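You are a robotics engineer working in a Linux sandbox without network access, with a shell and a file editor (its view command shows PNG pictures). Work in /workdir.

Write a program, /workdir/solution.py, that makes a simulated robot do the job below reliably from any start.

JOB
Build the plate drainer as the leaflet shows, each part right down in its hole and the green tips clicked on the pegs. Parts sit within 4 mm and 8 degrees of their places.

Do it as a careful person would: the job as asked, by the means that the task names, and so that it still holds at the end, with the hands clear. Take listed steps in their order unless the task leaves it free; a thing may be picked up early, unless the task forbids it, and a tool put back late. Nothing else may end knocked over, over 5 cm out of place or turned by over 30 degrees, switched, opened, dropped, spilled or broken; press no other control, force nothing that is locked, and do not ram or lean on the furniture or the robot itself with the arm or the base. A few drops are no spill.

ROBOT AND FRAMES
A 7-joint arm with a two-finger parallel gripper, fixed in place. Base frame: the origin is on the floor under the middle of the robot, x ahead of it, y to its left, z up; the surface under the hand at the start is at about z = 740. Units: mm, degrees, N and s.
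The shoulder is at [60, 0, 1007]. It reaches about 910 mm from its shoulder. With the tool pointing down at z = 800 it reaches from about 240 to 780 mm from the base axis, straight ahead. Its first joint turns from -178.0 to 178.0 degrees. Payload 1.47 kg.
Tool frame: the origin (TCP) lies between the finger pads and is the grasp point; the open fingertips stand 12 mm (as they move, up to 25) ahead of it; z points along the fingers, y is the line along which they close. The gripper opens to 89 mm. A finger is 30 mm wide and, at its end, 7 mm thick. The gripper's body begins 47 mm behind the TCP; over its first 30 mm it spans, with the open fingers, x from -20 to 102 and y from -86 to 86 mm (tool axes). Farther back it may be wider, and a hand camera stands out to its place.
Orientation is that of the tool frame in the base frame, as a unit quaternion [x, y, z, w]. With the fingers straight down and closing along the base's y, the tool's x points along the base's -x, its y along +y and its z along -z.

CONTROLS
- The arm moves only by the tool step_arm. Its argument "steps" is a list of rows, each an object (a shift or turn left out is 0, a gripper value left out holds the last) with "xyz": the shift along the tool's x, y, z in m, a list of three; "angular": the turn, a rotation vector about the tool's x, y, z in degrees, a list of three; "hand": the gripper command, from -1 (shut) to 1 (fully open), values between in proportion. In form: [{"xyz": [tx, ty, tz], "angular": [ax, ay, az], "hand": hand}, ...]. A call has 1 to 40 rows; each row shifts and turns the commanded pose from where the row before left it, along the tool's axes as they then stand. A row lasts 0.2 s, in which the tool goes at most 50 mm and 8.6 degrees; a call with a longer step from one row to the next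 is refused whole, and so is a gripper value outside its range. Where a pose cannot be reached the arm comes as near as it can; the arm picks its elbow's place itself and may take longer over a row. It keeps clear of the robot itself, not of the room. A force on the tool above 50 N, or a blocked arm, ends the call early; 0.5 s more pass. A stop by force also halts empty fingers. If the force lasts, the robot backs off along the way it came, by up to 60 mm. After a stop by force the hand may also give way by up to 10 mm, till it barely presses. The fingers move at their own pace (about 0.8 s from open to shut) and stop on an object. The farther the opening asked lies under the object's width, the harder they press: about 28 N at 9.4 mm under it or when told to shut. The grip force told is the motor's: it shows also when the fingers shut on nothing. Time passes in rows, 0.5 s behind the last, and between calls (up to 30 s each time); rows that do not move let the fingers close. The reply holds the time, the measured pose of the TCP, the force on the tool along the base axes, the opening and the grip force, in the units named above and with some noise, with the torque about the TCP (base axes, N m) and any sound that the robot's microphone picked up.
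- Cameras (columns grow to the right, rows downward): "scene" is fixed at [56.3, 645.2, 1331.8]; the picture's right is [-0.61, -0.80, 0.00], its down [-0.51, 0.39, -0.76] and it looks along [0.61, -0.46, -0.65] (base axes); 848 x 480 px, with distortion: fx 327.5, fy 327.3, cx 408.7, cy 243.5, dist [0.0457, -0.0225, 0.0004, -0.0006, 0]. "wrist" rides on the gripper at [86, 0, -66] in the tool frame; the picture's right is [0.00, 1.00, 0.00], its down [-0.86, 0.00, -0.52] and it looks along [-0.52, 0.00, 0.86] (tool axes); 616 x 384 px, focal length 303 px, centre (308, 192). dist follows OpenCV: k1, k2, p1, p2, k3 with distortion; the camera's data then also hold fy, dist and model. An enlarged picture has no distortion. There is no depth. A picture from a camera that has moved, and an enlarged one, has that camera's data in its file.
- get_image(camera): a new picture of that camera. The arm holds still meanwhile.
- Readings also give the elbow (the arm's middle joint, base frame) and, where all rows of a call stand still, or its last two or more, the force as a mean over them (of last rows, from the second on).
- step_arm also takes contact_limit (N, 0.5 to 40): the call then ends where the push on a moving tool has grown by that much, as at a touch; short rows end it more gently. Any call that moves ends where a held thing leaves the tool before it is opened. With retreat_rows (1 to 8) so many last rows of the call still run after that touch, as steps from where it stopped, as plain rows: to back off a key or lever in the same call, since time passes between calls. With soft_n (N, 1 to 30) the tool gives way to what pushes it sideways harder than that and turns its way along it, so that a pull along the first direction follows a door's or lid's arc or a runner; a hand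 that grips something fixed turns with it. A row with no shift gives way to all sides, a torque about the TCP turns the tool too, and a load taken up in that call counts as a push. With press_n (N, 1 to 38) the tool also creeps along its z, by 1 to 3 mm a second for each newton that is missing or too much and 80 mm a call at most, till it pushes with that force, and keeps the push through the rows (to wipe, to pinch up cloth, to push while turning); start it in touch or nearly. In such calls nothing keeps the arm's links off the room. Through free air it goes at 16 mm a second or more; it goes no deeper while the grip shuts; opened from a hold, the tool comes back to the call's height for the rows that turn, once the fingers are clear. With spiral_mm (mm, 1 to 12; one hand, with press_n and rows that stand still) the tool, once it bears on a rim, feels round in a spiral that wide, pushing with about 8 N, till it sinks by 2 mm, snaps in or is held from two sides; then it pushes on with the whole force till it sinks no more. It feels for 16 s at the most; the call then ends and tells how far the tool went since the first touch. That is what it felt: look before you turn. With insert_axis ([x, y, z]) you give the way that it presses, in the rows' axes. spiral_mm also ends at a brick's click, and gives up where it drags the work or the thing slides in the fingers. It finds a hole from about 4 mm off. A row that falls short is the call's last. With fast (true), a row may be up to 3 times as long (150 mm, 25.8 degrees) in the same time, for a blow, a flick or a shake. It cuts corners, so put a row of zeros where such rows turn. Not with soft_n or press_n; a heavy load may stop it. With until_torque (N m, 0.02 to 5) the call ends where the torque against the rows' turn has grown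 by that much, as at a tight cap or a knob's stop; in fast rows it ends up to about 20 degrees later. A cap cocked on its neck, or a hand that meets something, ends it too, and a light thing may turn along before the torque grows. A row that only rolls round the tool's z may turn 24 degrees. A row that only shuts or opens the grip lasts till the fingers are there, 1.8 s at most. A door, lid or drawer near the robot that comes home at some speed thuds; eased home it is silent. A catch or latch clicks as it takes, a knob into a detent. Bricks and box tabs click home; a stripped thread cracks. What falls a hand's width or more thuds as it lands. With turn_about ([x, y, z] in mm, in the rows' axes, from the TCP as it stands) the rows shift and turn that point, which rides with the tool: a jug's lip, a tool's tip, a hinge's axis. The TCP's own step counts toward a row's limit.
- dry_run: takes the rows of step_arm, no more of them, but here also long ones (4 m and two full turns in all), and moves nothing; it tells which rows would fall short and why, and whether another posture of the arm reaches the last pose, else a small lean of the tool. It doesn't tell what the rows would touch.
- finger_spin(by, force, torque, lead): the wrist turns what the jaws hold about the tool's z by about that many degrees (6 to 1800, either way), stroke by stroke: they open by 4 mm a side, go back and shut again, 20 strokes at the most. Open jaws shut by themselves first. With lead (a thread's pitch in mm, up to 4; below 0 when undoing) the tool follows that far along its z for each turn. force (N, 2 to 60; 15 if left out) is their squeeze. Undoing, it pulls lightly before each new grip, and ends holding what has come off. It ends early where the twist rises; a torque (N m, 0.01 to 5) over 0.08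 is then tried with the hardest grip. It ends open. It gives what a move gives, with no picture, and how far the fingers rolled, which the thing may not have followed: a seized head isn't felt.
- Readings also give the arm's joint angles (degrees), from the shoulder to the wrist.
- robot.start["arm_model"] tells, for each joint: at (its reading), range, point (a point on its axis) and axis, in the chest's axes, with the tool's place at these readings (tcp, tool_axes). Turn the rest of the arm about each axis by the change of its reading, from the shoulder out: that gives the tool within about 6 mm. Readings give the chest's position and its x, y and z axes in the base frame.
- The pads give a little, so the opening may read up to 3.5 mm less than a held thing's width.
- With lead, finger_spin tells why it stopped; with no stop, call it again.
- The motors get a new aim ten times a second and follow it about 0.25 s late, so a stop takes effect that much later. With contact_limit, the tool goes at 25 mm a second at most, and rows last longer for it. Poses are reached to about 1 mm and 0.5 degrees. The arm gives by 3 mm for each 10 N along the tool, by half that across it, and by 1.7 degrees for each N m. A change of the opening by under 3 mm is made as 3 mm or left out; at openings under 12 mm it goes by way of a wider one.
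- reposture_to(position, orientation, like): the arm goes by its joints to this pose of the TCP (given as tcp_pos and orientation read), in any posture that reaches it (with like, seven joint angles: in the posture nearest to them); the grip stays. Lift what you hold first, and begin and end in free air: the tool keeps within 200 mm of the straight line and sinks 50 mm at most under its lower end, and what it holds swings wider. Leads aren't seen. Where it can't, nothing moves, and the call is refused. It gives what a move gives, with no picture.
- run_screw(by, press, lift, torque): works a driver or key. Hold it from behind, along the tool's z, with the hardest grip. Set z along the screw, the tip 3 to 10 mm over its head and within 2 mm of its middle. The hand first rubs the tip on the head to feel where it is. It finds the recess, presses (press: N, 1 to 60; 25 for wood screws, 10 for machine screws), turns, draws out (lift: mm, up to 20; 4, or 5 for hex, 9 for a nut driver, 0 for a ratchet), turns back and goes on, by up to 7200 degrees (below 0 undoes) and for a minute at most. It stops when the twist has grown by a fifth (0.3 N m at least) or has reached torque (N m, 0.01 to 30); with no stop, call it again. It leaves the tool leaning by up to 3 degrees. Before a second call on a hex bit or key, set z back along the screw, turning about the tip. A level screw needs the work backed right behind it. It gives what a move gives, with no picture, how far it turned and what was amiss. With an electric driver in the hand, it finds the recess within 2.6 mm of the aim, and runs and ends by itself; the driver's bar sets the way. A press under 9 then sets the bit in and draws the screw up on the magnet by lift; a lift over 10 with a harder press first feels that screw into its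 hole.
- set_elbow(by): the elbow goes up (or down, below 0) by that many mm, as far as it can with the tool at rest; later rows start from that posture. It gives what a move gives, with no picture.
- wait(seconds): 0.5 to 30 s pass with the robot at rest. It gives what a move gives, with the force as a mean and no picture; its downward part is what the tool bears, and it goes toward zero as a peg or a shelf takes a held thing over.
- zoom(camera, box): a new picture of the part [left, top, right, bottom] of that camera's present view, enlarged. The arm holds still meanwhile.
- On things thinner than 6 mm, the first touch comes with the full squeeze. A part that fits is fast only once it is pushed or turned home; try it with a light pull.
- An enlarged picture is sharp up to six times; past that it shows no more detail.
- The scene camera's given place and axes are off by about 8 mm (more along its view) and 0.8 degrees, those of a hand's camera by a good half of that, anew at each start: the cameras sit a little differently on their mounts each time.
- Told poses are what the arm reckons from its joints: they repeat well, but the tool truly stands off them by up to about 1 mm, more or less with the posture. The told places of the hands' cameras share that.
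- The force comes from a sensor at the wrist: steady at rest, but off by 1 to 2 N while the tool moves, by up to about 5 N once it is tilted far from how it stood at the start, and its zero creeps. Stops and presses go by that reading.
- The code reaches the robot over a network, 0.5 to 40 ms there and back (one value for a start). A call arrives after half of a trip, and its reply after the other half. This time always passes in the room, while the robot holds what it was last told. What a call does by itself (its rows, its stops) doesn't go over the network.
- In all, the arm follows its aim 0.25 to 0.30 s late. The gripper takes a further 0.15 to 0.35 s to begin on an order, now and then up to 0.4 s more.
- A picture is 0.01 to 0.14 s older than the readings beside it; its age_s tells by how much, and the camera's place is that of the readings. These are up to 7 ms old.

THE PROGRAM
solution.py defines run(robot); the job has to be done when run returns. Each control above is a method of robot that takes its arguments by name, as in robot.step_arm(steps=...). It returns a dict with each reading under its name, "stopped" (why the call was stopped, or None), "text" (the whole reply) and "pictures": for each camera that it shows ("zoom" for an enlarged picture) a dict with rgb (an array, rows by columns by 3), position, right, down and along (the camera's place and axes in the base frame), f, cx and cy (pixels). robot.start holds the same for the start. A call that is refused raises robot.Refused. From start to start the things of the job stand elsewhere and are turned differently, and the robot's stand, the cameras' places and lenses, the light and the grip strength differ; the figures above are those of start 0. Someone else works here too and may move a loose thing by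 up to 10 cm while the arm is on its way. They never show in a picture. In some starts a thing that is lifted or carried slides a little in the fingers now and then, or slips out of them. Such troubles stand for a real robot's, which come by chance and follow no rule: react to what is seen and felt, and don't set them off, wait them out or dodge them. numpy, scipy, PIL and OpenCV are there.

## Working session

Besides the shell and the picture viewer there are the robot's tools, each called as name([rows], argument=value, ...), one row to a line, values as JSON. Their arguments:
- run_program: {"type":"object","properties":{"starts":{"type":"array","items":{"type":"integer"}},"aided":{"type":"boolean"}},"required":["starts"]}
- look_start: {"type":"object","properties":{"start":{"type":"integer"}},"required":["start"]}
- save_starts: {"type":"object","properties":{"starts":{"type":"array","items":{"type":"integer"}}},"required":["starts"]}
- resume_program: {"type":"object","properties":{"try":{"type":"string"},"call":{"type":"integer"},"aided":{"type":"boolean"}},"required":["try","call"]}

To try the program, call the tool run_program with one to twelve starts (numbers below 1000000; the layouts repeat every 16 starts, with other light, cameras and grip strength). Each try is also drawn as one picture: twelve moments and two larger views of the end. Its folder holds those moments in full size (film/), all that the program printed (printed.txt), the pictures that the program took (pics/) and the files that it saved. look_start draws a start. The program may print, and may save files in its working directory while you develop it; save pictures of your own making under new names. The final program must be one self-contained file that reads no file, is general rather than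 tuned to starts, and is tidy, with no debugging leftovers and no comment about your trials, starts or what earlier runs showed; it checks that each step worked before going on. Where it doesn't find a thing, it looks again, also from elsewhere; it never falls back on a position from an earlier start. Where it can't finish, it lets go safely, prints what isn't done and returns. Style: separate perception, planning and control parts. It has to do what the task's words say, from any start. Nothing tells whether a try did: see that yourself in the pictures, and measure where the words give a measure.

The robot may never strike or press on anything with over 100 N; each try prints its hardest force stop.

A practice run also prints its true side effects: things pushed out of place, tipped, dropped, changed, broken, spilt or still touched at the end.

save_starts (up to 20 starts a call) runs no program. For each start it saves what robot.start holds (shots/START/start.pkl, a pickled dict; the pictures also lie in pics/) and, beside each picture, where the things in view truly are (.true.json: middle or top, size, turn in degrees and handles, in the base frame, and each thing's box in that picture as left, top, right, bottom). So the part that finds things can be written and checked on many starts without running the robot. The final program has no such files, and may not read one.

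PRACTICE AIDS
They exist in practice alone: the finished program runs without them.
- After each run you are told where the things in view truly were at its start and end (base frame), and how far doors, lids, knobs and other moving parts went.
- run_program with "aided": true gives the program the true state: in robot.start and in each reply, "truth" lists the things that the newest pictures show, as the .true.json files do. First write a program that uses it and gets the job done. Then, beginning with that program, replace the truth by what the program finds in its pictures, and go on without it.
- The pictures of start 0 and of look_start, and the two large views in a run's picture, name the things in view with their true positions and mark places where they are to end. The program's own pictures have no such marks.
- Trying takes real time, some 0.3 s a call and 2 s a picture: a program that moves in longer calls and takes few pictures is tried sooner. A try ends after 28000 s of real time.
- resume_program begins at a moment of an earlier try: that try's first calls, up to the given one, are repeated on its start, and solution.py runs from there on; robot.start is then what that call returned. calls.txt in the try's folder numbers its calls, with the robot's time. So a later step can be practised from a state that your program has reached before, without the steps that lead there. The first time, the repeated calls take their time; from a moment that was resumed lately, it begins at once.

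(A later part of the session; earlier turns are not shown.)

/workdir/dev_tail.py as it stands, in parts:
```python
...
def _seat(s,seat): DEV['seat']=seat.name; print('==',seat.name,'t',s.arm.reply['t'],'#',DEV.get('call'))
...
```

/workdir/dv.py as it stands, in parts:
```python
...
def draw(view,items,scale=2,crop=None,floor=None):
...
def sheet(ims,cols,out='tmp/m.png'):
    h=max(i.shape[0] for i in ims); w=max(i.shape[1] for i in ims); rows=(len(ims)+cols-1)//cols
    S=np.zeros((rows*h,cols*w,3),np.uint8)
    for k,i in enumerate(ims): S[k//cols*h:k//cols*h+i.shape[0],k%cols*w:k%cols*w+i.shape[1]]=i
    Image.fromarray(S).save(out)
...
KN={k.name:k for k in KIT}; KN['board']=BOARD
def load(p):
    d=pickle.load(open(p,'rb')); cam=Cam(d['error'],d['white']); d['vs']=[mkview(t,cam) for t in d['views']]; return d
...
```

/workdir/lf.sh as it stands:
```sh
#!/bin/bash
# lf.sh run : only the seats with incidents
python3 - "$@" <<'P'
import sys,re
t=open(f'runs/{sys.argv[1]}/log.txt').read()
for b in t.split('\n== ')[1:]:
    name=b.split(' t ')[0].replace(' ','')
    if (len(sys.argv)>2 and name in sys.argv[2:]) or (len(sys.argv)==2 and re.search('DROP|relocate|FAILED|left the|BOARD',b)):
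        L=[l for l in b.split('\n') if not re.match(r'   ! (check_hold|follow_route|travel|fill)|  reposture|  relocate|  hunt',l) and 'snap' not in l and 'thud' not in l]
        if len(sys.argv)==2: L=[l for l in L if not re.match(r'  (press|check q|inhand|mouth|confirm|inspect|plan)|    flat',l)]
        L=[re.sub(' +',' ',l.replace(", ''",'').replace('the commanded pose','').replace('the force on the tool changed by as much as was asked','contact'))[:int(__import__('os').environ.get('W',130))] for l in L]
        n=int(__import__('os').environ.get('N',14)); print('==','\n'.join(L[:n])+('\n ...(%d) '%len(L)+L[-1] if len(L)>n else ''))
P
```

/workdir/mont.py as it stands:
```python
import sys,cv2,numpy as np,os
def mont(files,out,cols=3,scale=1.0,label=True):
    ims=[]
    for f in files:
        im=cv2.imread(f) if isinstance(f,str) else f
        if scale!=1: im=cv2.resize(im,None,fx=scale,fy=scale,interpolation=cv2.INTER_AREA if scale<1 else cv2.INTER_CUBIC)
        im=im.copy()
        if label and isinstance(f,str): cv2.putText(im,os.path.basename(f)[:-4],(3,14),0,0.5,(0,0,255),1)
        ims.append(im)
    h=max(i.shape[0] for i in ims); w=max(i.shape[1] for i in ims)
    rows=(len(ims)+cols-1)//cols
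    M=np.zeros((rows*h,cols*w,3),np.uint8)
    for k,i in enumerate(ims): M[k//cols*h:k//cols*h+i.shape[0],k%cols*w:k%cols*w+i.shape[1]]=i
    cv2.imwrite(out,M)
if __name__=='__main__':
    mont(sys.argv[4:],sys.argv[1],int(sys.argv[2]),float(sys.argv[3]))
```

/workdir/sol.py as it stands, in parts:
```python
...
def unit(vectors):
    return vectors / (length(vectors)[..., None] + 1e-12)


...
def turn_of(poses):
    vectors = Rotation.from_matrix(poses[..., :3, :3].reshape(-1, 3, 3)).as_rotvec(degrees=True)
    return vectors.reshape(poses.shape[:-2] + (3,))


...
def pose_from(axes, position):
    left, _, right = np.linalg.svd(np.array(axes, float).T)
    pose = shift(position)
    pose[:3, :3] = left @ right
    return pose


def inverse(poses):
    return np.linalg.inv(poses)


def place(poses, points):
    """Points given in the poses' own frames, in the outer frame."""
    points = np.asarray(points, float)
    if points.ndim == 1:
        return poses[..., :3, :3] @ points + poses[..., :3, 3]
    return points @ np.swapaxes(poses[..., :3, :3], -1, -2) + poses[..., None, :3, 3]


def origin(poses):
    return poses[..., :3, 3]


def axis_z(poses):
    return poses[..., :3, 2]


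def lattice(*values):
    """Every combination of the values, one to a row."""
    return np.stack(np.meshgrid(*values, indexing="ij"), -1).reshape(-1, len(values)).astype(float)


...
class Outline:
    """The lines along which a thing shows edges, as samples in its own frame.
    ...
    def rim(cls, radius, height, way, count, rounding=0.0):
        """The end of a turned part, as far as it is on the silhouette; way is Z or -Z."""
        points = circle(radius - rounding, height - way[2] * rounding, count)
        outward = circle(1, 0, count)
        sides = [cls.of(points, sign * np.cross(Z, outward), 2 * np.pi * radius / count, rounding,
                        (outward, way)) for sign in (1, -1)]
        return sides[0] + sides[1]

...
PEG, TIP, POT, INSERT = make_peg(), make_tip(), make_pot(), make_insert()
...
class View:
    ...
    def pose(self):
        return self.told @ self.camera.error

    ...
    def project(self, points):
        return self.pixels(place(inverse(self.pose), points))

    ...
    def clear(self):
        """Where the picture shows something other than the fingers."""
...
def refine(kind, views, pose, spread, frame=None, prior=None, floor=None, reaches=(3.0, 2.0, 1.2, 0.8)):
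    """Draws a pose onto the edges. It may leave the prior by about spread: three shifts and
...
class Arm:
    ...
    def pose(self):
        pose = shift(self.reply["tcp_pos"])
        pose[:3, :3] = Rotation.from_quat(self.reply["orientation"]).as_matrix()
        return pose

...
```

View /workdir/tmp/m.png

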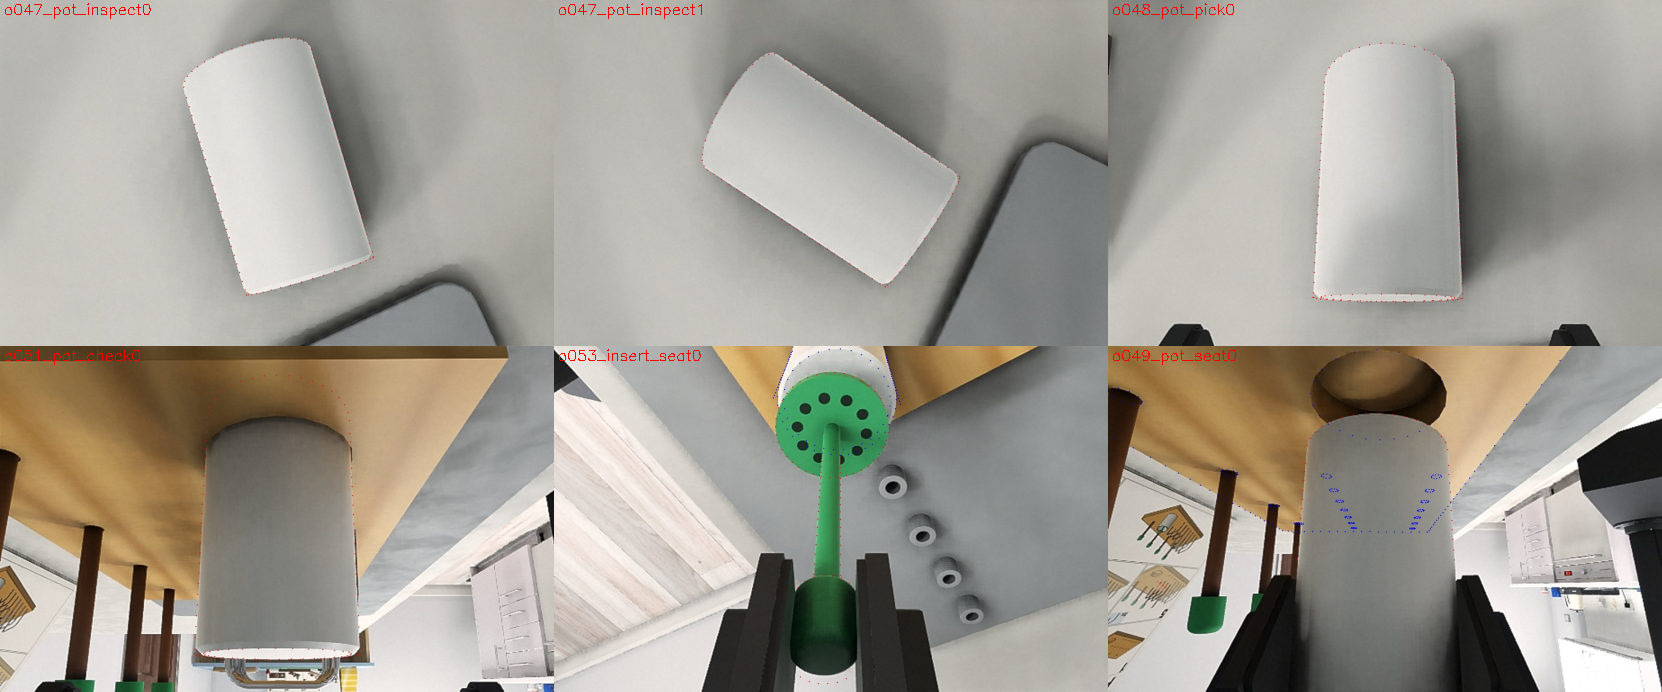

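```bash
cd /workdir && cat > t31.py <<'P'
from dv import *
ims=[]
kn=sys.argv[1]
fs=sorted(glob.glob(f'runs/0[12][0-9]_*/o*_{kn}*_inspect.pkl'))+sorted(glob.glob(f'runs/022_*/o*_{kn}*_pick.pkl'))[::int(sys.argv[2])]
for f in fs:
    try: d=load(f)
    except Exception as e: continue
    n,p=d['items'][0]
    if n!=kn: continue
    k=KN[n]; r=29 if kn=='pot' else 9.5
    for v in d['vs']:
        for end,(h,s) in enumerate(((0,-1),(k.height,1))):
            c=place(p,h*Z); cos=unit(origin(v.pose)-c)@axis_z(p)*s
            if cos>float(sys.argv[3]):
                g=lattice(np.linspace(-1.3,1.3,70)*r,np.linspace(-1.3,1.3,70)*r,[h]); px=v.project(place(p,g)).reshape(70,70,2).astype(np.float32)
                im=cv2.remap(v.rgb,px,None,cv2.INTER_LINEAR).astype(np.uint8); im=cv2.resize(im,(105,105))
                cv2.putText(im,'%s %d %.1f'%(f[6:8]+'s'+f.split('/')[1][9:],end,cos),(1,10),0,.33,(255,0,0)); ims.append(im)
print(len(ims)); sheet(ims[:112],14)
P
python3 t31.py pot 1 0.25; cp tmp/m.png tmp/a.png; python3 t31.py tip 5 0.35;  cp tmp/m.png tmp/b.png; head -3 runs/022_start21/log.txt | tail -1| cut -c1-300
```

```text
27
98
[('ins', 143, -281, 35, 0), ('pot', 56, -331, 23, 180), ('tip', -131, -393, -15, 0), ('tip', -139, -145, -15, 0), ('tip', -179, -347, -15, 1), ('tip', -94, -246, -15, 0)]
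```

View /workdir/tmp/a.png

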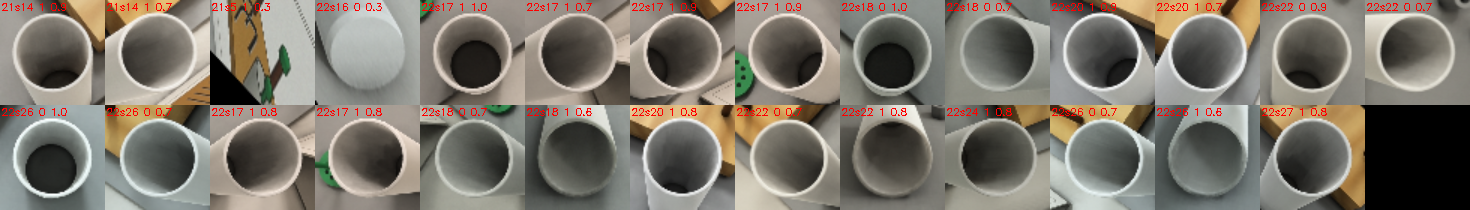

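View /workdir/tmp/b.png

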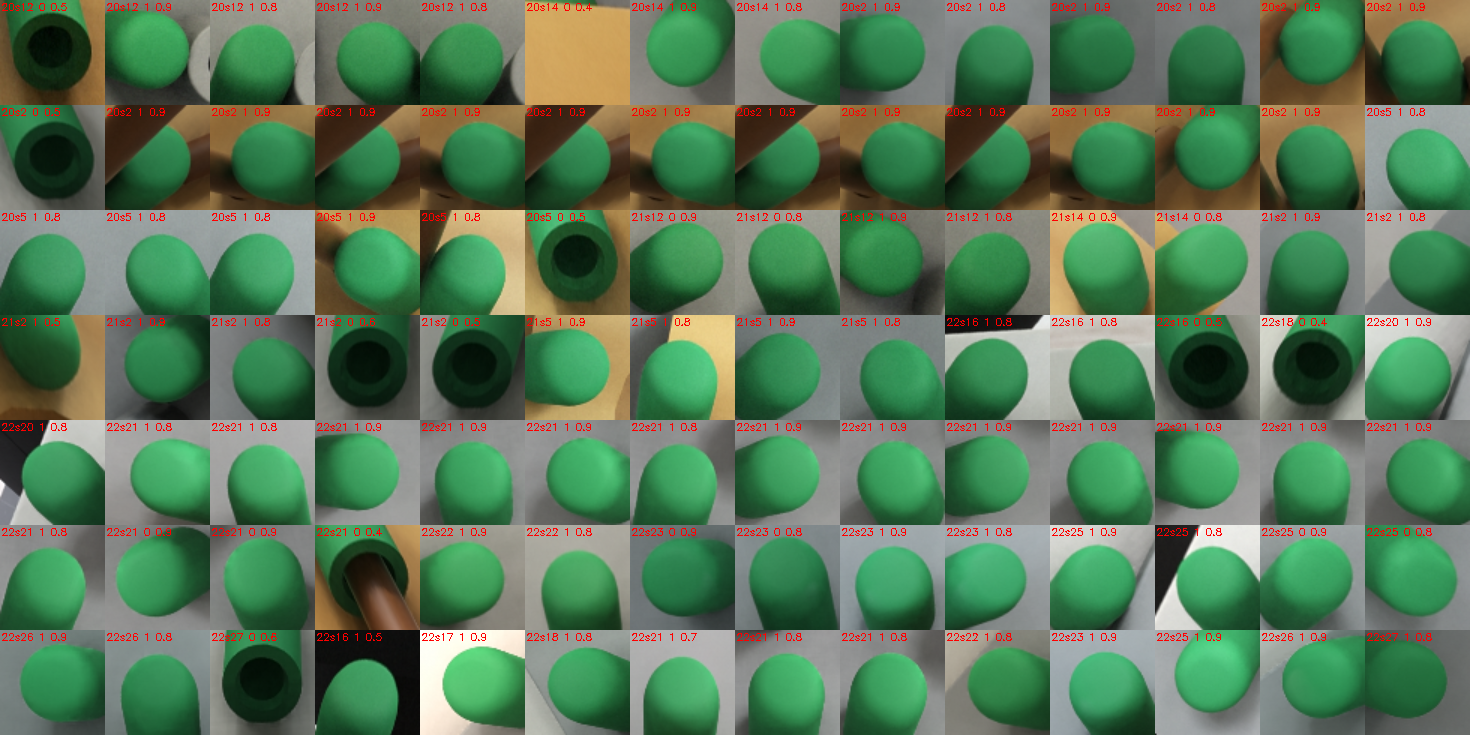

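```bash
cd /workdir && N=3 W=170 ./lf.sh 022_start21; N=42 W=150 ./lf.sh 022_start21 tip3 | cut -c1-150
```

```text
== tip 1 t 180.5 # 112
 ! take Lost('the tip was lost')
 -> tip [-147. -47. -15.] 0 missing 0
== tip 3 t 282.9 # 180
 fingertips False
 -> tip [ 70. 121. 97.] 1 missing 1
 ...(13)  fingertips True
== tip 3 t 282.9 # 180
 plan 1.1 lean 15 twist 3 grasp 1 stop None cpu 0.8
 confirm q 0.99 moved [-0.11 0.83 0.09] tilt 0.5
 inhand q 0.92 foot [-3.86 0.76 1.72] rot [-0.31 -9.82 0.11] w 16.4
 mouth q 0.98 [-0.22 -0.56 0.02] tilt 0.2
 press 7 #193 from [[-0.0, 0.0, 2.3]] to [[1.9, 0.5, -3.6]] F [1.3, 0.0, 6.9] dt 2.1
 press 14 #194 from [[1.9, 0.5, -3.6]] to [[3.3, 1.0, -7.9]] F [0.5, -0.3, 13.5] dt 2.4
 press 17 #195 from [[3.3, 1.0, -7.9]] to [[4.3, 1.0, -8.3]] F [0.5, -0.1, 16.4] dt 2.2
 press 20 #196 from [[4.3, 1.0, -8.3]] to [[5.3, 1.7, -8.3]] F [0.3, -0.1, 20.9] dt 1.9
 check q 0.41 off [-10.89 -3.08 -0.38] tilt 5.4
 check q 0.71 off [-5.08 -1.56 8.53] tilt 2.6
 fingertips False
 check q 0.23 off [11.52 4.4 -0.59] tilt 5.9
 check q 0.37 off [14.18 -5.23 13.49] tilt 7.4
 check q 0.27 off [10.56 -0.14 -0.54] tilt 5.2
 check q 0.32 off [11.99 0.38 3.29] tilt 5.9
 flat [(0.11, 220, -61, -25, 179, 'X')] askew []
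 flat [] askew []
 flat [(0.97, -131, -393, -15, 1, 'X'), (0.26, 141, -266, -25, 90, 'X'), (0.26, 135, -294, -25, 91, 'X')] askew []
 flat [] askew []
 flat [(0.29, 156, -288, -25, 179, 'X'), (0.24, 156, -287, -26, 90, 'X'), (0.19, 129, -276, -16, 2, 'X')] askew []
 flat [] askew []
 flat [(0.96, -132, -393, -16, 1, 'X')] askew []
 flat [] askew []
 -> tip [ 70. 121. 97.] 1 missing 1
 flat [] askew []
 flat [] askew []
 flat [] askew []
 flat [] askew []
 flat [] askew []
 flat [(0.94, -131, -393, -17, 179, 'X'), (0.25, 147, -263, -26, 90, 'X'), (0.22, 157, -277, -25, 1, 'X')] askew []
 flat [(0.29, 157, -285, -26, 90, 'X'), (0.26, 128, -280, -18, 90, 'X'), (0.25, 153, -291, -16, 1, 'X')] askew []
 flat [(0.98, -132, -393, -15, 1, 'X')] askew []
 plan 0.2 lean 0 twist 68 grasp 0 stop None cpu 0.2
 confirm q 0.99 moved [ 0.47 1.2 -0.04] tilt 0.1
 inhand q 0.51 foot [-0.09 0.88 0.53] rot [-1.08 -2.31 0. ] w 16.4
 mouth q 0.43 [ 7.96 -1.27 -0.26] tilt 3.9
 press 7 #329 from [[2.1, 0.4, 6.8]] to [[-2.1, -0.6, 8.3]] F [0.9, 0.0, 5.9] dt 2.1
 inhand q 0.88 foot [-3.9 0.36 -1.43] rot [-0.16 -1.17 0. ] w 18.4
 mouth q 0.29 [0. 0. 0.] tilt 3.9
 press 7 #337 from [[3.1, 0.6, 8.8]] to [[-1.1, -0.4, 10.4]] F [1.3, 0.1, 7.0] dt 2.2
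 press 7 #342 from [[3.1, 0.7, 8.5]] to [[-0.3, -0.4, 9.5]] F [1.3, 0.0, 6.5] dt 2.2
 ...(496)  fingertips True
```

```bash
cd /workdir && ls runs/022_start21 | grep tip3 | grep jpg | head -14 | tr '\n' ' '; python3 mont.py tmp/m.png 3 0.42 $(ls runs/022_start21/*tip3*.jpg | head -9); python3 - <<'P'
import pickle
T=pickle.load(open('/workdir/runs/022_start21/trace.pkl','rb'))
for n,s,k,r in T:
    if 181<=n<=216: print(n,r['t'],r['tcp_pos'],r['wrist_force'],r['width'],{a:b for a,b in k.items() if a not in('steps','insert_axis')},len(k.get('steps',[])),r.get('heard') or '')
P
```

```text
o022_tip3_pick0.jpg o023_tip3_seat0.jpg o024_tip3_check0.jpg o025_tip3_check0.jpg o026_tip3_check0.jpg o026_tip3_check1.jpg o027_tip3_hunt0.jpg o027_tip3_hunt1.jpg o027_tip3_hunt2.jpg o028_tip3_hunt0.jpg o028_tip3_hunt1.jpg o028_tip3_hunt2.jpg o029_tip3_hunt0.jpg o029_tip3_hunt1.jpg 181 284.6 [535.3, 194.3, 958.9] [0.3, -0.2, -0.3] 35.6 {} 1 
182 287.6 [289.3, -218.4, 847.9] [0.3, -0.3, 0.0] 35.6 {} 11 
184 289.5 [283.1, -212.8, 818.7] [0.2, 0.0, -0.2] 35.6 {'contact_limit': 6.0} 1 
185 291.6 [275.3, -207.0, 780.1] [0.5, -0.2, -0.2] 35.6 {'contact_limit': 6.0} 4 
186 293.0 [275.7, -207.0, 780.2] [0.2, -0.4, -0.4] 16.4 {} 1 
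187 294.4 [275.7, -207.6, 809.7] [0.3, -0.3, -0.3] 16.4 {} 4 
188 297.1 [524.2, 106.9, 925.9] [0.5, -0.1, 0.1] 16.4 {} 10 
190 298.3 [522.1, 106.2, 915.0] [0.3, -0.5, 0.1] 18.0 {} 2 
191 299.1 [522.3, 106.3, 909.1] [0.1, -0.5, -0.1] 18.4 {} 1 
192 299.9 [522.2, 106.2, 906.8] [0.2, -0.3, -0.1] 18.4 {} 1 
193 302.0 [523.9, 106.7, 900.9] [1.3, 0.0, 6.9] 18.4 {'press_n': 7.1} 8 
194 304.4 [525.2, 107.1, 896.6] [0.5, -0.3, 13.5] 18.4 {'press_n': 14.1} 9 
195 306.6 [526.2, 107.0, 896.2] [0.5, -0.1, 16.4] 18.4 {'press_n': 17.1} 8 
196 308.5 [527.0, 107.7, 896.3] [0.3, -0.1, 20.9] 18.4 {'press_n': 20.1} 7 
197 310.5 [522.4, 106.6, 897.1] [0.2, 0.0, 2.0] 18.4 {'press_n': 1.6} 7 
198 311.6 [522.2, 106.3, 896.6] [0.3, 0.0, -0.2] 35.6 {} 1 
199 313.2 [528.1, 108.4, 966.1] [0.1, -0.1, -0.2] 35.6 {} 4 
201 314.7 [527.8, 107.4, 966.2] [0.2, -0.2, -0.2] 0.0 {} 1 
202 318.2 [517.8, 104.5, 927.7] [0.2, 0.0, -0.1] 0.0 {} 14 
203 322.2 [518.1, 104.7, 911.9] [0.4, -0.1, 3.2] 0.0 {'press_n': 3.9} 17 
204 324.1 [520.9, 105.6, 907.9] [1.6, -0.2, 13.1] 0.0 {'press_n': 15.9} 7 
205 326.1 [523.9, 105.6, 903.4] [3.3, -0.2, 21.0] 0.0 {'press_n': 21.9} 7 
206 328.1 [519.0, 104.4, 907.4] [3.4, -0.1, 3.4] 0.0 {'press_n': 1.4} 7 
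207 329.4 [517.4, 103.8, 974.5] [0.3, -0.2, -0.3] 0.0 {} 4 
209 330.8 [510.6, 109.0, 1010.7] [0.6, -0.4, 0.0] 0.0 {} 2 
211 334.1 [507.4, 100.8, 1010.7] [0.3, -0.3, -0.4] 0.0 {} 13 
213 335.8 [508.6, 165.4, 1080.2] [0.3, -0.2, -0.6] 0.0 {} 3 
215 338.9 [519.2, 22.3, 1053.1] [0.1, -0.5, -0.2] 0.0 {} 12 
```

View /workdir/tmp/m.png

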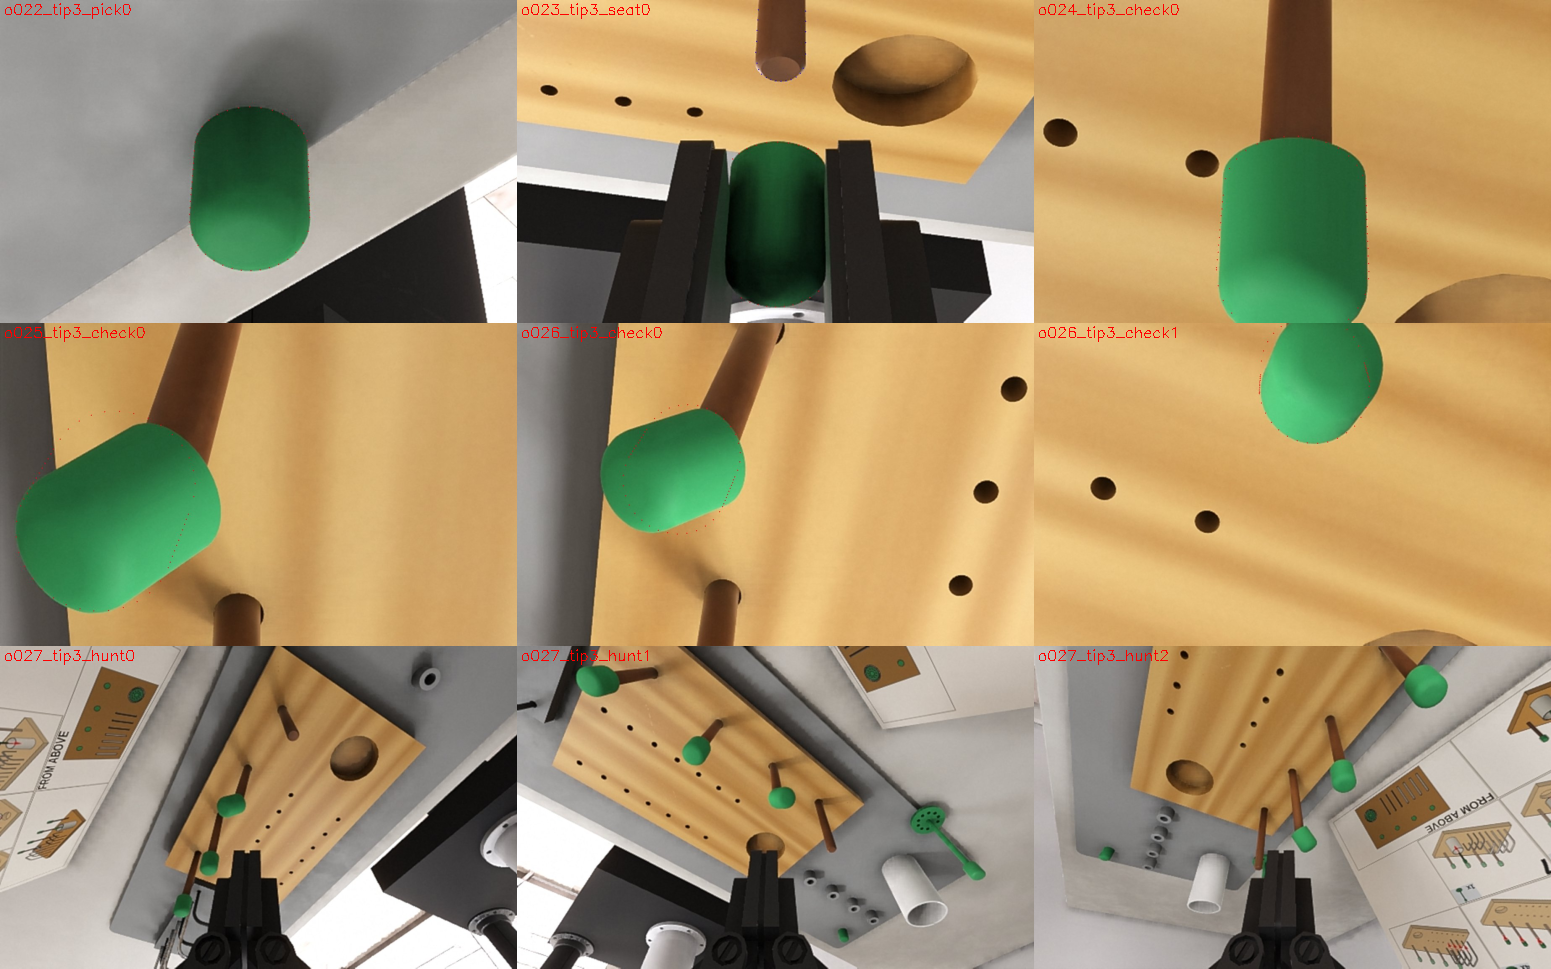

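```bash
cd /workdir && for s in 16 17 18 19 20 21 22 23 24 25 26 27; do awk -v s=$s '/^== /{t=($2=="tip")} t&&/inhand/{n++; if(n<7) print s,$0}' runs/022_start$s/log.txt; done | sed 's/  */ /g' | awk '{printf "%s | ", $0; if(NR%2==0) print ""}'
cat > t32.py <<'P'
from dv import *
d=load(sys.argv[1]); k=TIP; p0=d['prior']; p=d['items'][0][1]; tool=d['tool']; v=d['vs'][0]
rod,across=p0[:3,2],tool[:3,1]; pads=pose_from([rod,across,np.cross(rod,across)],place(p0,15*Z))
shifts=np.where(abs(pads[2,:3])>.7,1,(2,.8,2.)); f=refine(k,d['vs'],p0,np.r_[shifts,.01,3,1.5],pads,p0)
print(f.quality,origin(inverse(tool)@f.pose)-origin(inverse(tool)@p0),turn_of(inverse(tool)@f.pose@inverse(inverse(tool)@p0)))
c=(place(p0,k.middle),330)
ims=[draw(v,[(k,q,(255,0,0))],3,c) for q in(p0,f.pose,p)]
sheet(ims,3)
P
python3 t32.py runs/022_start21/o023_tip3_seat.pkl
```

```text
16 inhand q 0.92 foot [-4.8 -0.92 3.35] rot [ 0.41 -16.05 -0.35] w 16.5 | 16 inhand q 0.92 foot [ 3.06 0.8 -2.04] rot [-0.37 10.72 0.15] w 18.4 | 
16 inhand q 0.78 foot [-1.15 -0.23 -0.1 ] rot [-0.45 -1.79 -0. ] w 16.5 | 16 inhand q 0.88 foot [-0.58 -0.39 -0.36] rot [-0.01 -1.94 0. ] w 16.5 | 
16 inhand q 0.93 foot [-0.22 0.49 0.91] rot [ 0.06 0.94 -0.24] w 15.9 | 17 inhand q 0.79 foot [-0.69 0.33 -0.28] rot [-0.15 -1.31 -0. ] w 16.3 | 
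17 inhand q 0.80 foot [-0.95 0.37 -0.28] rot [-0.14 -1.48 -0. ] w 16.6 | 17 inhand q 0.44 foot [-0.57 0.52 0.29] rot [ 0.07 -1.86 0. ] w 16.3 | 
17 inhand q 0.44 foot [-0.66 0.28 -0.15] rot [-0.11 -1.11 -0. ] w 16.3 | 18 inhand q 0.82 foot [-0.45 0.58 0.2 ] rot [-0.24 -1.65 -0. ] w 16.3 | 
18 inhand q 0.82 foot [0.26 0.45 0.05] rot [-0.54 -1.36 -0. ] w 16.8 | 18 inhand q 0.83 foot [-0.47 0.17 0.07] rot [-0.22 -1.55 -0. ] w 16.3 | 
18 inhand q 0.91 foot [-0.59 0.42 0.29] rot [ 0.06 0.67 -0.21] w 16.3 | 19 inhand q 0.82 foot [ 0.67 -0.4 0.19] rot [-0.09 -1.4 -0. ] w 16.8 | 
19 inhand q 0.78 foot [-0.13 -0.28 0.28] rot [-0.54 -1.62 -0. ] w 16.8 | 19 inhand q 0.80 foot [-1.47 -0.65 -0.03] rot [ 0.05 -2.31 0. ] w 16.5 | 
19 inhand q 0.93 foot [0.19 0.61 2.61] rot [ 0.32 2.11 -0.55] w 16.5 | 20 inhand q 0.70 foot [-0.06 -0.68 0.21] rot [ 0.57 -1.78 0. ] w 17.3 | 
20 inhand q 0.84 foot [-1.69 -0.85 0.18] rot [ 0.77 -2.45 0. ] w 16.3 | 20 inhand q 0.79 foot [-1.5 -1.22 0.22] rot [ 0.55 -3.09 -0.15] w 16.3 | 
20 inhand q 0.81 foot [ 0.74 -0.43 1.52] rot [-0.1 1.13 -0.17] w 16.3 | 21 inhand q 0.84 foot [-1.23 1.17 0.52] rot [-0.47 -1.77 0.13] w 16.0 | 
21 inhand q 0.79 foot [-1.2 0.64 0.38] rot [-0.38 -2.62 0.1 ] w 16.4 | 21 inhand q 0.92 foot [-3.86 0.76 1.72] rot [-0.31 -9.82 0.11] w 16.4 | 
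21 inhand q 0.51 foot [-0.09 0.88 0.53] rot [-1.08 -2.31 0. ] w 16.4 | 21 inhand q 0.88 foot [-3.9 0.36 -1.43] rot [-0.16 -1.17 0. ] w 18.4 | 
21 inhand q 0.72 foot [ 1.53 -0.24 -1.29] rot [ 0.35 2.56 -0.01] w 18.4 | 22 inhand q 0.78 foot [-1.43 1.13 0. ] rot [-0.43 -2. -0. ] w 16.8 | 
22 inhand q 0.81 foot [-1.25 0.83 -0.08] rot [-0.4 -1.94 -0. ] w 16.4 | 22 inhand q 0.47 foot [-1.57 -0.24 0.47] rot [-0.25 -2.65 0. ] w 16.4 | 
22 inhand q 0.82 foot [-1.99 -0.13 0.08] rot [-0.2 -2.39 0. ] w 16.4 | 23 inhand q 0.78 foot [-0.17 -0.17 0.09] rot [ 0.09 -1.47 0. ] w 16.4 | 
23 inhand q 0.49 foot [-0.35 0.81 0.47] rot [-0.43 -2.09 -0. ] w 16.8 | 23 inhand q 0.81 foot [-1.04 -0.03 -0.89] rot [-0.18 -0.78 0. ] w 16.4 | 
24 inhand q 0.83 foot [-2.51 0.51 -0.44] rot [-0.31 -2.37 -0. ] w 17.2 | 24 inhand q 0.86 foot [-1.85 0.42 -0.42] rot [-0.11 -1.9 -0. ] w 16.8 | 
24 inhand q 0.86 foot [-0.16 0.98 0.07] rot [-0.63 -1.47 -0. ] w 16.8 | 24 inhand q 0.85 foot [-0.91 0.95 1.7 ] rot [-0.7 -4.66 -0. ] w 16.4 | 
25 inhand q 0.82 foot [-2.39 0.64 0.53] rot [-0.56 -3.2 -0. ] w 16.4 | 25 inhand q 0.80 foot [-1.04 0.63 0.3 ] rot [-0.54 -2.13 -0. ] w 16.4 | 
25 inhand q 0.82 foot [-1.45 0.2 -0.57] rot [-0.14 -2.94 0.04] w 16.4 | 26 inhand q 0.80 foot [-0.15 -0. -0.14] rot [-0.25 -0.72 0. ] w 16.3 | 
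26 inhand q 0.82 foot [ 0.48 -0.39 0.2 ] rot [-0.15 -1.01 -0. ] w 16.3 | 26 inhand q 0.82 foot [-1.23 -0.3 -0.01] rot [-0.08 -1.71 0. ] w 16.3 | 
26 inhand q 0.84 foot [ 0.14 -0.41 -0.1 ] rot [-0.06 -0.68 -0. ] w 16.3 | 27 inhand q 0.78 foot [ 0.34 -0.53 0.33] rot [-0.01 -1.35 -0. ] w 16.8 | 
27 inhand q 0.81 foot [-1.47 -0.41 0.08] rot [-0.03 -2.11 -0. ] w 16.3 | 27 inhand q 0.85 foot [-1.08 -0.66 -0.23] rot [ 0.24 -1.39 0. ] w 16.8 | 
27 inhand q 0.91 foot [-0.26 0.36 0.41] rot [ 0.02 1.28 -0.06] w 16.1 | 0.7829570317992482 [-1.8   0.9   0.78] [-0.44 -2.13  0.12]
```

View /workdir/tmp/m.png

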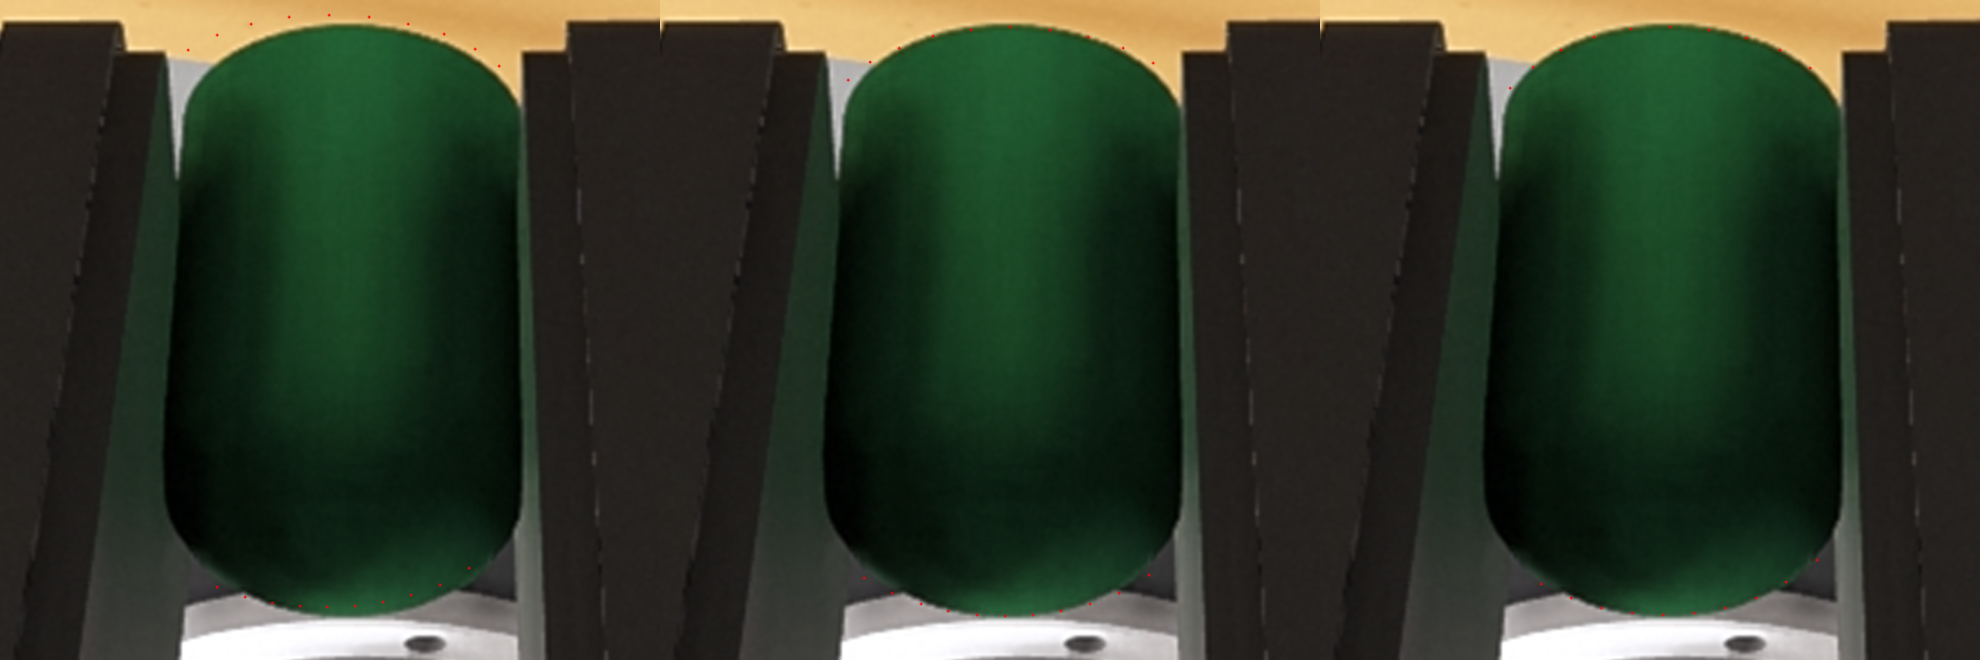

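```bash
cd /workdir && python3 - <<'P'
import json,glob
t=json.load(open(glob.glob('/workdir/shots/0/pics/*scene.true.json')[0])); t=t.get('things',t) if isinstance(t,dict) else t
print([x for x in t if x['name']=='peg tip'][0])
P
cat > t33.py <<'P'
from dv import *
from scipy.optimize import minimize
H=[];Pk=[]
for s in (16,17,18,19,20,22,23,24,25,26,27):
    for i in (1,2,3):
        f=sorted(glob.glob(f'runs/022_start{s}/o*_tip{i}_seat.pkl'))[0]
        if (s+i)%2: H.append(load(f))
        elif i==2: Pk.append(load(sorted(glob.glob(f'runs/022_start{s}/o*_tip{i}_pick.pkl'))[0]))
I=[load(f) for f in sorted(glob.glob('runs/022_start*/o*_tip?_inspect.pkl')) if 'start21' not in f]
I=[d for d in I if abs(d['items'][0][1][2,2])<.3]
print(len(H),len(Pk),len(I))
def mk(r,h,rt,rb):
    o=(Outline.rod([(0,0,rb),(0,0,h-rt)],r,1.5)+Outline.rim(r,h,Z,32,rt)+Outline.rim(r,0,-Z,32,rb))
    k=copy(TIP); k.outline=o; return k
def ev(x,show=False):
    k=mk(*x); q=[];R=[]
    for d in H:
        p0=d['prior']; tool=d['tool']; rod,across=p0[:3,2],tool[:3,1]; pads=pose_from([rod,across,np.cross(rod,across)],place(p0,15*Z))
        f=refine(k,d['vs'],p0,(1,.8,2,.01,.5,.5),pads,p0); q.append(f.quality); R.append([*(origin(inverse(tool)@f.pose)-origin(inverse(tool)@p0)),turn_of(inverse(tool)@f.pose@inverse(inverse(tool)@p0))[1]])
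    q2=[refine(k,d['vs'],d['items'][0][1],(2,2,1,2,2,2)).quality for d in I+Pk]
    if show: print(np.array(x),np.array(q),np.mean(R,0),np.std(R,0),np.array(q2))
    return np.mean(q),np.mean(q2)
ev((9.5,21.5,5.5,0),1)
for x in [(9.5,21.5,5.5,1),(9.5,22,5.5,1),(9.5,22,5.5,2),(9.5,22,6,1),(9.3,22,5.5,0),(9.2,22,5,0),(9,22,5,0),(9.3,22,5,1),(9.5,22,7,1),(9.5,22,4,1)]: print(x,np.round(ev(x),3))
r=minimize(lambda x:-sum(ev(x)),(9.4,22,5.5,.8),method='Nelder-Mead',options=dict(initial_simplex=np.array((9.4,22,5.5,.8))+np.r_[np.zeros((1,4)),np.diag((-.2,.4,.8,.6))],maxfev=70)); ev(r.x,1)
P
time python3 t33.py
```

```text
{'name': 'peg tip', 'centre': [302.0, -67.0, 751.0], 'size': [19.0, 19.0, 22.0], 'yaw': -9.0, 'tilt': 0, 'foot_top_z': [740.0, 761.0], 'box': [569, 255, 578, 266]}
17 6 5
[ 9.5 21.5  5.5  0. ] [0.78 0.86 0.8  0.81 0.82 0.75 0.76 0.75 0.76 0.47 0.51 0.8  0.84 0.79 0.8  0.82 0.79] [-0.67  0.06  0.18 -0.06] [0.69 0.58 0.28 0.02] [0.96 0.91 0.98 0.88 0.94 0.99 1.   0.99 1.   1.   1.  ]
(9.5, 21.5, 5.5, 1) [0.76 0.93]
(9.5, 22, 5.5, 1) [0.77 0.96]
(9.5, 22, 5.5, 2) [0.78 0.93]
(9.5, 22, 6, 1) [0.78 0.95]
(9.3, 22, 5.5, 0) [0.78 0.93]
(9.2, 22, 5, 0) [0.78 0.88]
(9, 22, 5, 0) [0.8  0.76]
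(9.3, 22, 5, 1) [0.79 0.93]
(9.5, 22, 7, 1) [0.76 0.9 ]
(9.5, 22, 4, 1) [0.72 0.91]
[ 9.42 22.1   5.46  1.1 ] [0.84 0.9  0.82 0.78 0.82 0.76 0.78 0.8  0.81 0.51 0.53 0.82 0.83 0.82 0.86 0.81 0.81] [-0.11  0.04  0.31 -0.05] [0.66 0.6  0.28 0.01] [0.91 0.9  0.96 0.86 0.89 1.   1.   1.   1.   1.   1.  ]
real	0m17.107s
user	0m16.950s
sys	0m0.267s
```

```bash
cd /workdir && cat > t34.py <<'P'
from dv import *
def mk(r,h,rt,rb):
    o=(Outline.rod([(0,0,rb),(0,0,h-rt)],r,.7)+Outline.rim(r,h,Z,90,rt)+Outline.rim(r,0,-Z,90,rb))
    k=copy(TIP); k.outline=o; return k
k=mk(9.45,22,5.5,1); ims=[]
for s,i in((18,1),(17,3),(24,2)):
    d=load(sorted(glob.glob(f'runs/022_start{s}/o*_tip{i}_seat.pkl'))[0]); v=d['vs'][0]
    p0=d['prior']; tool=d['tool']; rod,across=p0[:3,2],tool[:3,1]; pads=pose_from([rod,across,np.cross(rod,across)],place(p0,15*Z))
    f=refine(k,d['vs'],p0,(1,.8,2,.01,.5,.5),pads,p0); print(f.quality,place(inverse(tool),origin(f.pose)),v.opening)
    m=v.clear().copy(); v.kept['clear']=np.ones_like(m); v.rgb=255*(v.rgb/255)**.6; v.rgb[~m]*=.75
    ims.append(draw(v,[(k,f.pose,(255,0,0))],3,(place(p0,k.middle),330)))
sheet(ims,3)
P
python3 t34.py
```

```text
0.7551503791686844 [-0.54  0.58 30.63] 16.3
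0.5182937157194196 [ 0.43  0.43 30.71] 16.3
0.8426530618645223 [-1.04  0.54 30.24] 16.8
```

View /workdir/tmp/m.png

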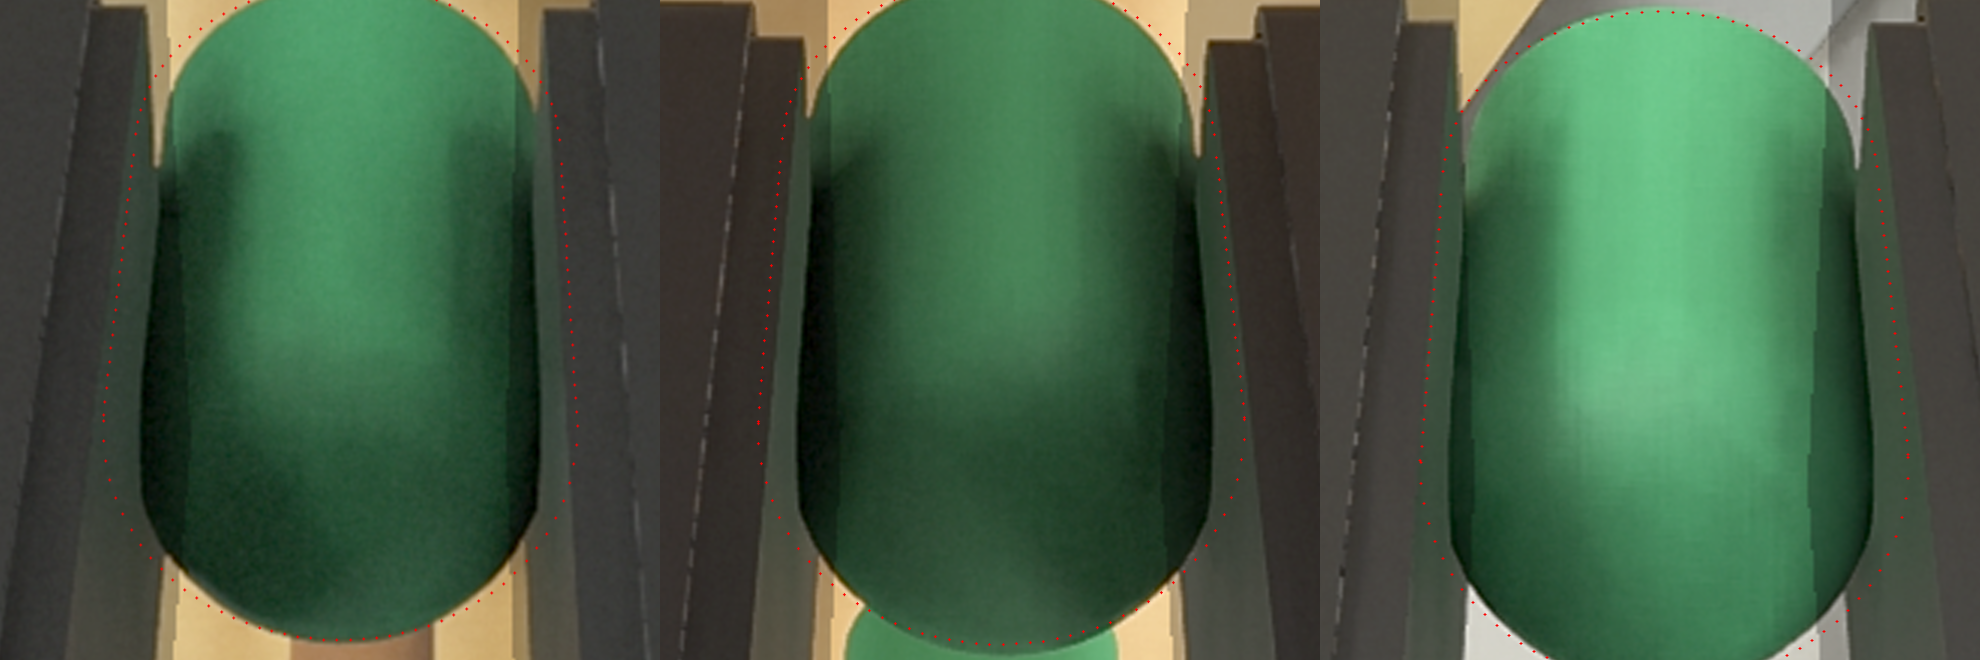

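```bash
cd /workdir && cat > t35.py <<'P'
from dv import *
from scipy.optimize import minimize
H=[]
for s in (16,17,18,19,20,21,22,23,24,25,26,27):
    for i in (1,2,3):
        f=sorted(glob.glob(f'runs/022_start{s}/o*_tip{i}_seat.pkl'))[0]
        if (s+i)%2 or s in(16,21): H.append(load(f))
def mk(r,h,rt,rb):
    o=(Outline.rod([(0,0,rb),(0,0,h-rt)],r,1.5)+Outline.rim(r,h,Z,32,rt)+Outline.rim(r,0,-Z,32,rb))
    k=copy(TIP); k.outline=o; return k
def ev(x,show=False,sp=(1,.8,2,.01,.5,.5)):
    k=mk(9.5,x[2],x[3],x[4]); q=[];R=[]
    for d in H:
        p0=d['prior']; tool=d['tool']; rod,across=p0[:3,2],tool[:3,1]; pads=pose_from([rod,across,np.cross(rod,across)],place(p0,15*Z))
        e=(18.4-d['vs'][0].opening)/19; S=inverse(p0)@pads@np.diag([1,1-x[0]*e,1+x[1]*e,1])@inverse(pads)@p0
        f=refine(k,d['vs'],p0@S,sp,pads,p0@S); q.append(f.quality); p=f.pose@inverse(S); R.append([*(origin(inverse(tool)@p)-origin(inverse(tool)@p0)),turn_of(inverse(tool)@p@inverse(inverse(tool)@p0))[1]])
    if show: print(np.array(x),np.array(q),np.mean(R,0),np.std(R,0))
    return np.mean(q)
for x in [(1,0,22,5.5,1),(1,.5,22,5.5,1),(1,1,22,5.5,1),(1,.5,21.5,5.5,0),(1,0,21.5,5.5,0)]: ev(x,1)
x0=np.array((1,.5,21.8,5.5,.6))
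r=minimize(lambda x:-ev(x),x0,method='Nelder-Mead',options=dict(initial_simplex=x0+np.r_[np.zeros((1,5)),np.diag((.2,.3,.3,.6,.5))],maxfev=90)); ev(r.x,1); ev(r.x,1,(4,.8,4,.01,20,1.5))
P
time python3 t35.py
```

```text
[ 1.   0.  22.   5.5  1. ] [0.95 0.97 0.99 0.94 0.99 0.99 0.95 0.87 0.98 0.95 0.91 0.96 0.93 0.56 0.68 0.96 0.99 0.98 0.9  0.95 1.  ] [ 0.27  0.08 -0.19 -0.01] [0.61 0.67 0.31 0.03]
[ 1.   0.5 22.   5.5  1. ] [0.99 0.98 0.99 0.95 0.98 0.98 0.98 0.9  0.95 0.93 0.93 0.92 0.95 0.57 0.7  0.96 0.99 0.98 0.9  0.93 0.98] [-0.86  0.05  0.86 -0.02] [0.66 0.65 0.33 0.05]
[ 1.   1.  22.   5.5  1. ] [0.98 0.92 0.97 0.92 0.86 0.89 0.98 0.91 0.88 0.89 0.91 0.93 0.93 0.51 0.7  0.97 0.96 0.91 0.79 0.85 0.89] [-1.88  0.03  1.81 -0.  ] [0.75 0.65 0.52 0.08]
[ 1.   0.5 21.5  5.5  0. ] [0.99 0.98 1.   0.95 0.94 0.99 0.98 0.88 0.97 0.95 0.93 0.96 0.95 0.57 0.71 0.96 0.99 0.98 0.9  0.94 0.99] [-1.26  0.05  0.66 -0.04] [0.67 0.66 0.36 0.04]
[ 1.   0.  21.5  5.5  0. ] [0.97 0.97 0.98 0.93 0.94 0.99 0.9  0.87 0.98 0.96 0.9  0.92 0.92 0.56 0.67 0.94 0.98 0.98 0.9  0.95 0.99] [-0.12  0.08 -0.4  -0.03] [0.62 0.67 0.31 0.03]
[ 1.07  0.35 21.82  5.6   1.1 ] [0.99 0.99 0.99 0.95 0.99 0.99 0.99 0.89 0.95 0.94 0.93 0.96 0.95 0.57 0.7  0.98 0.99 0.99 0.95 0.95 0.99] [ 0.07  0.07 -0.14  0.  ] [0.62 0.66 0.32 0.03]
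[ 1.07  0.35 21.82  5.6   1.1 ] [0.99 0.99 1.   0.95 0.95 1.   0.99 0.96 0.94 0.96 0.93 0.96 0.95 0.57 0.68 0.99 0.99 0.99 0.96 1.   1.  ] [ 0.26  0.08 -0.34  0.16] [0.71 0.7  0.59 2.84]
real	0m11.566s
user	0m11.542s
sys	0m0.164s
```

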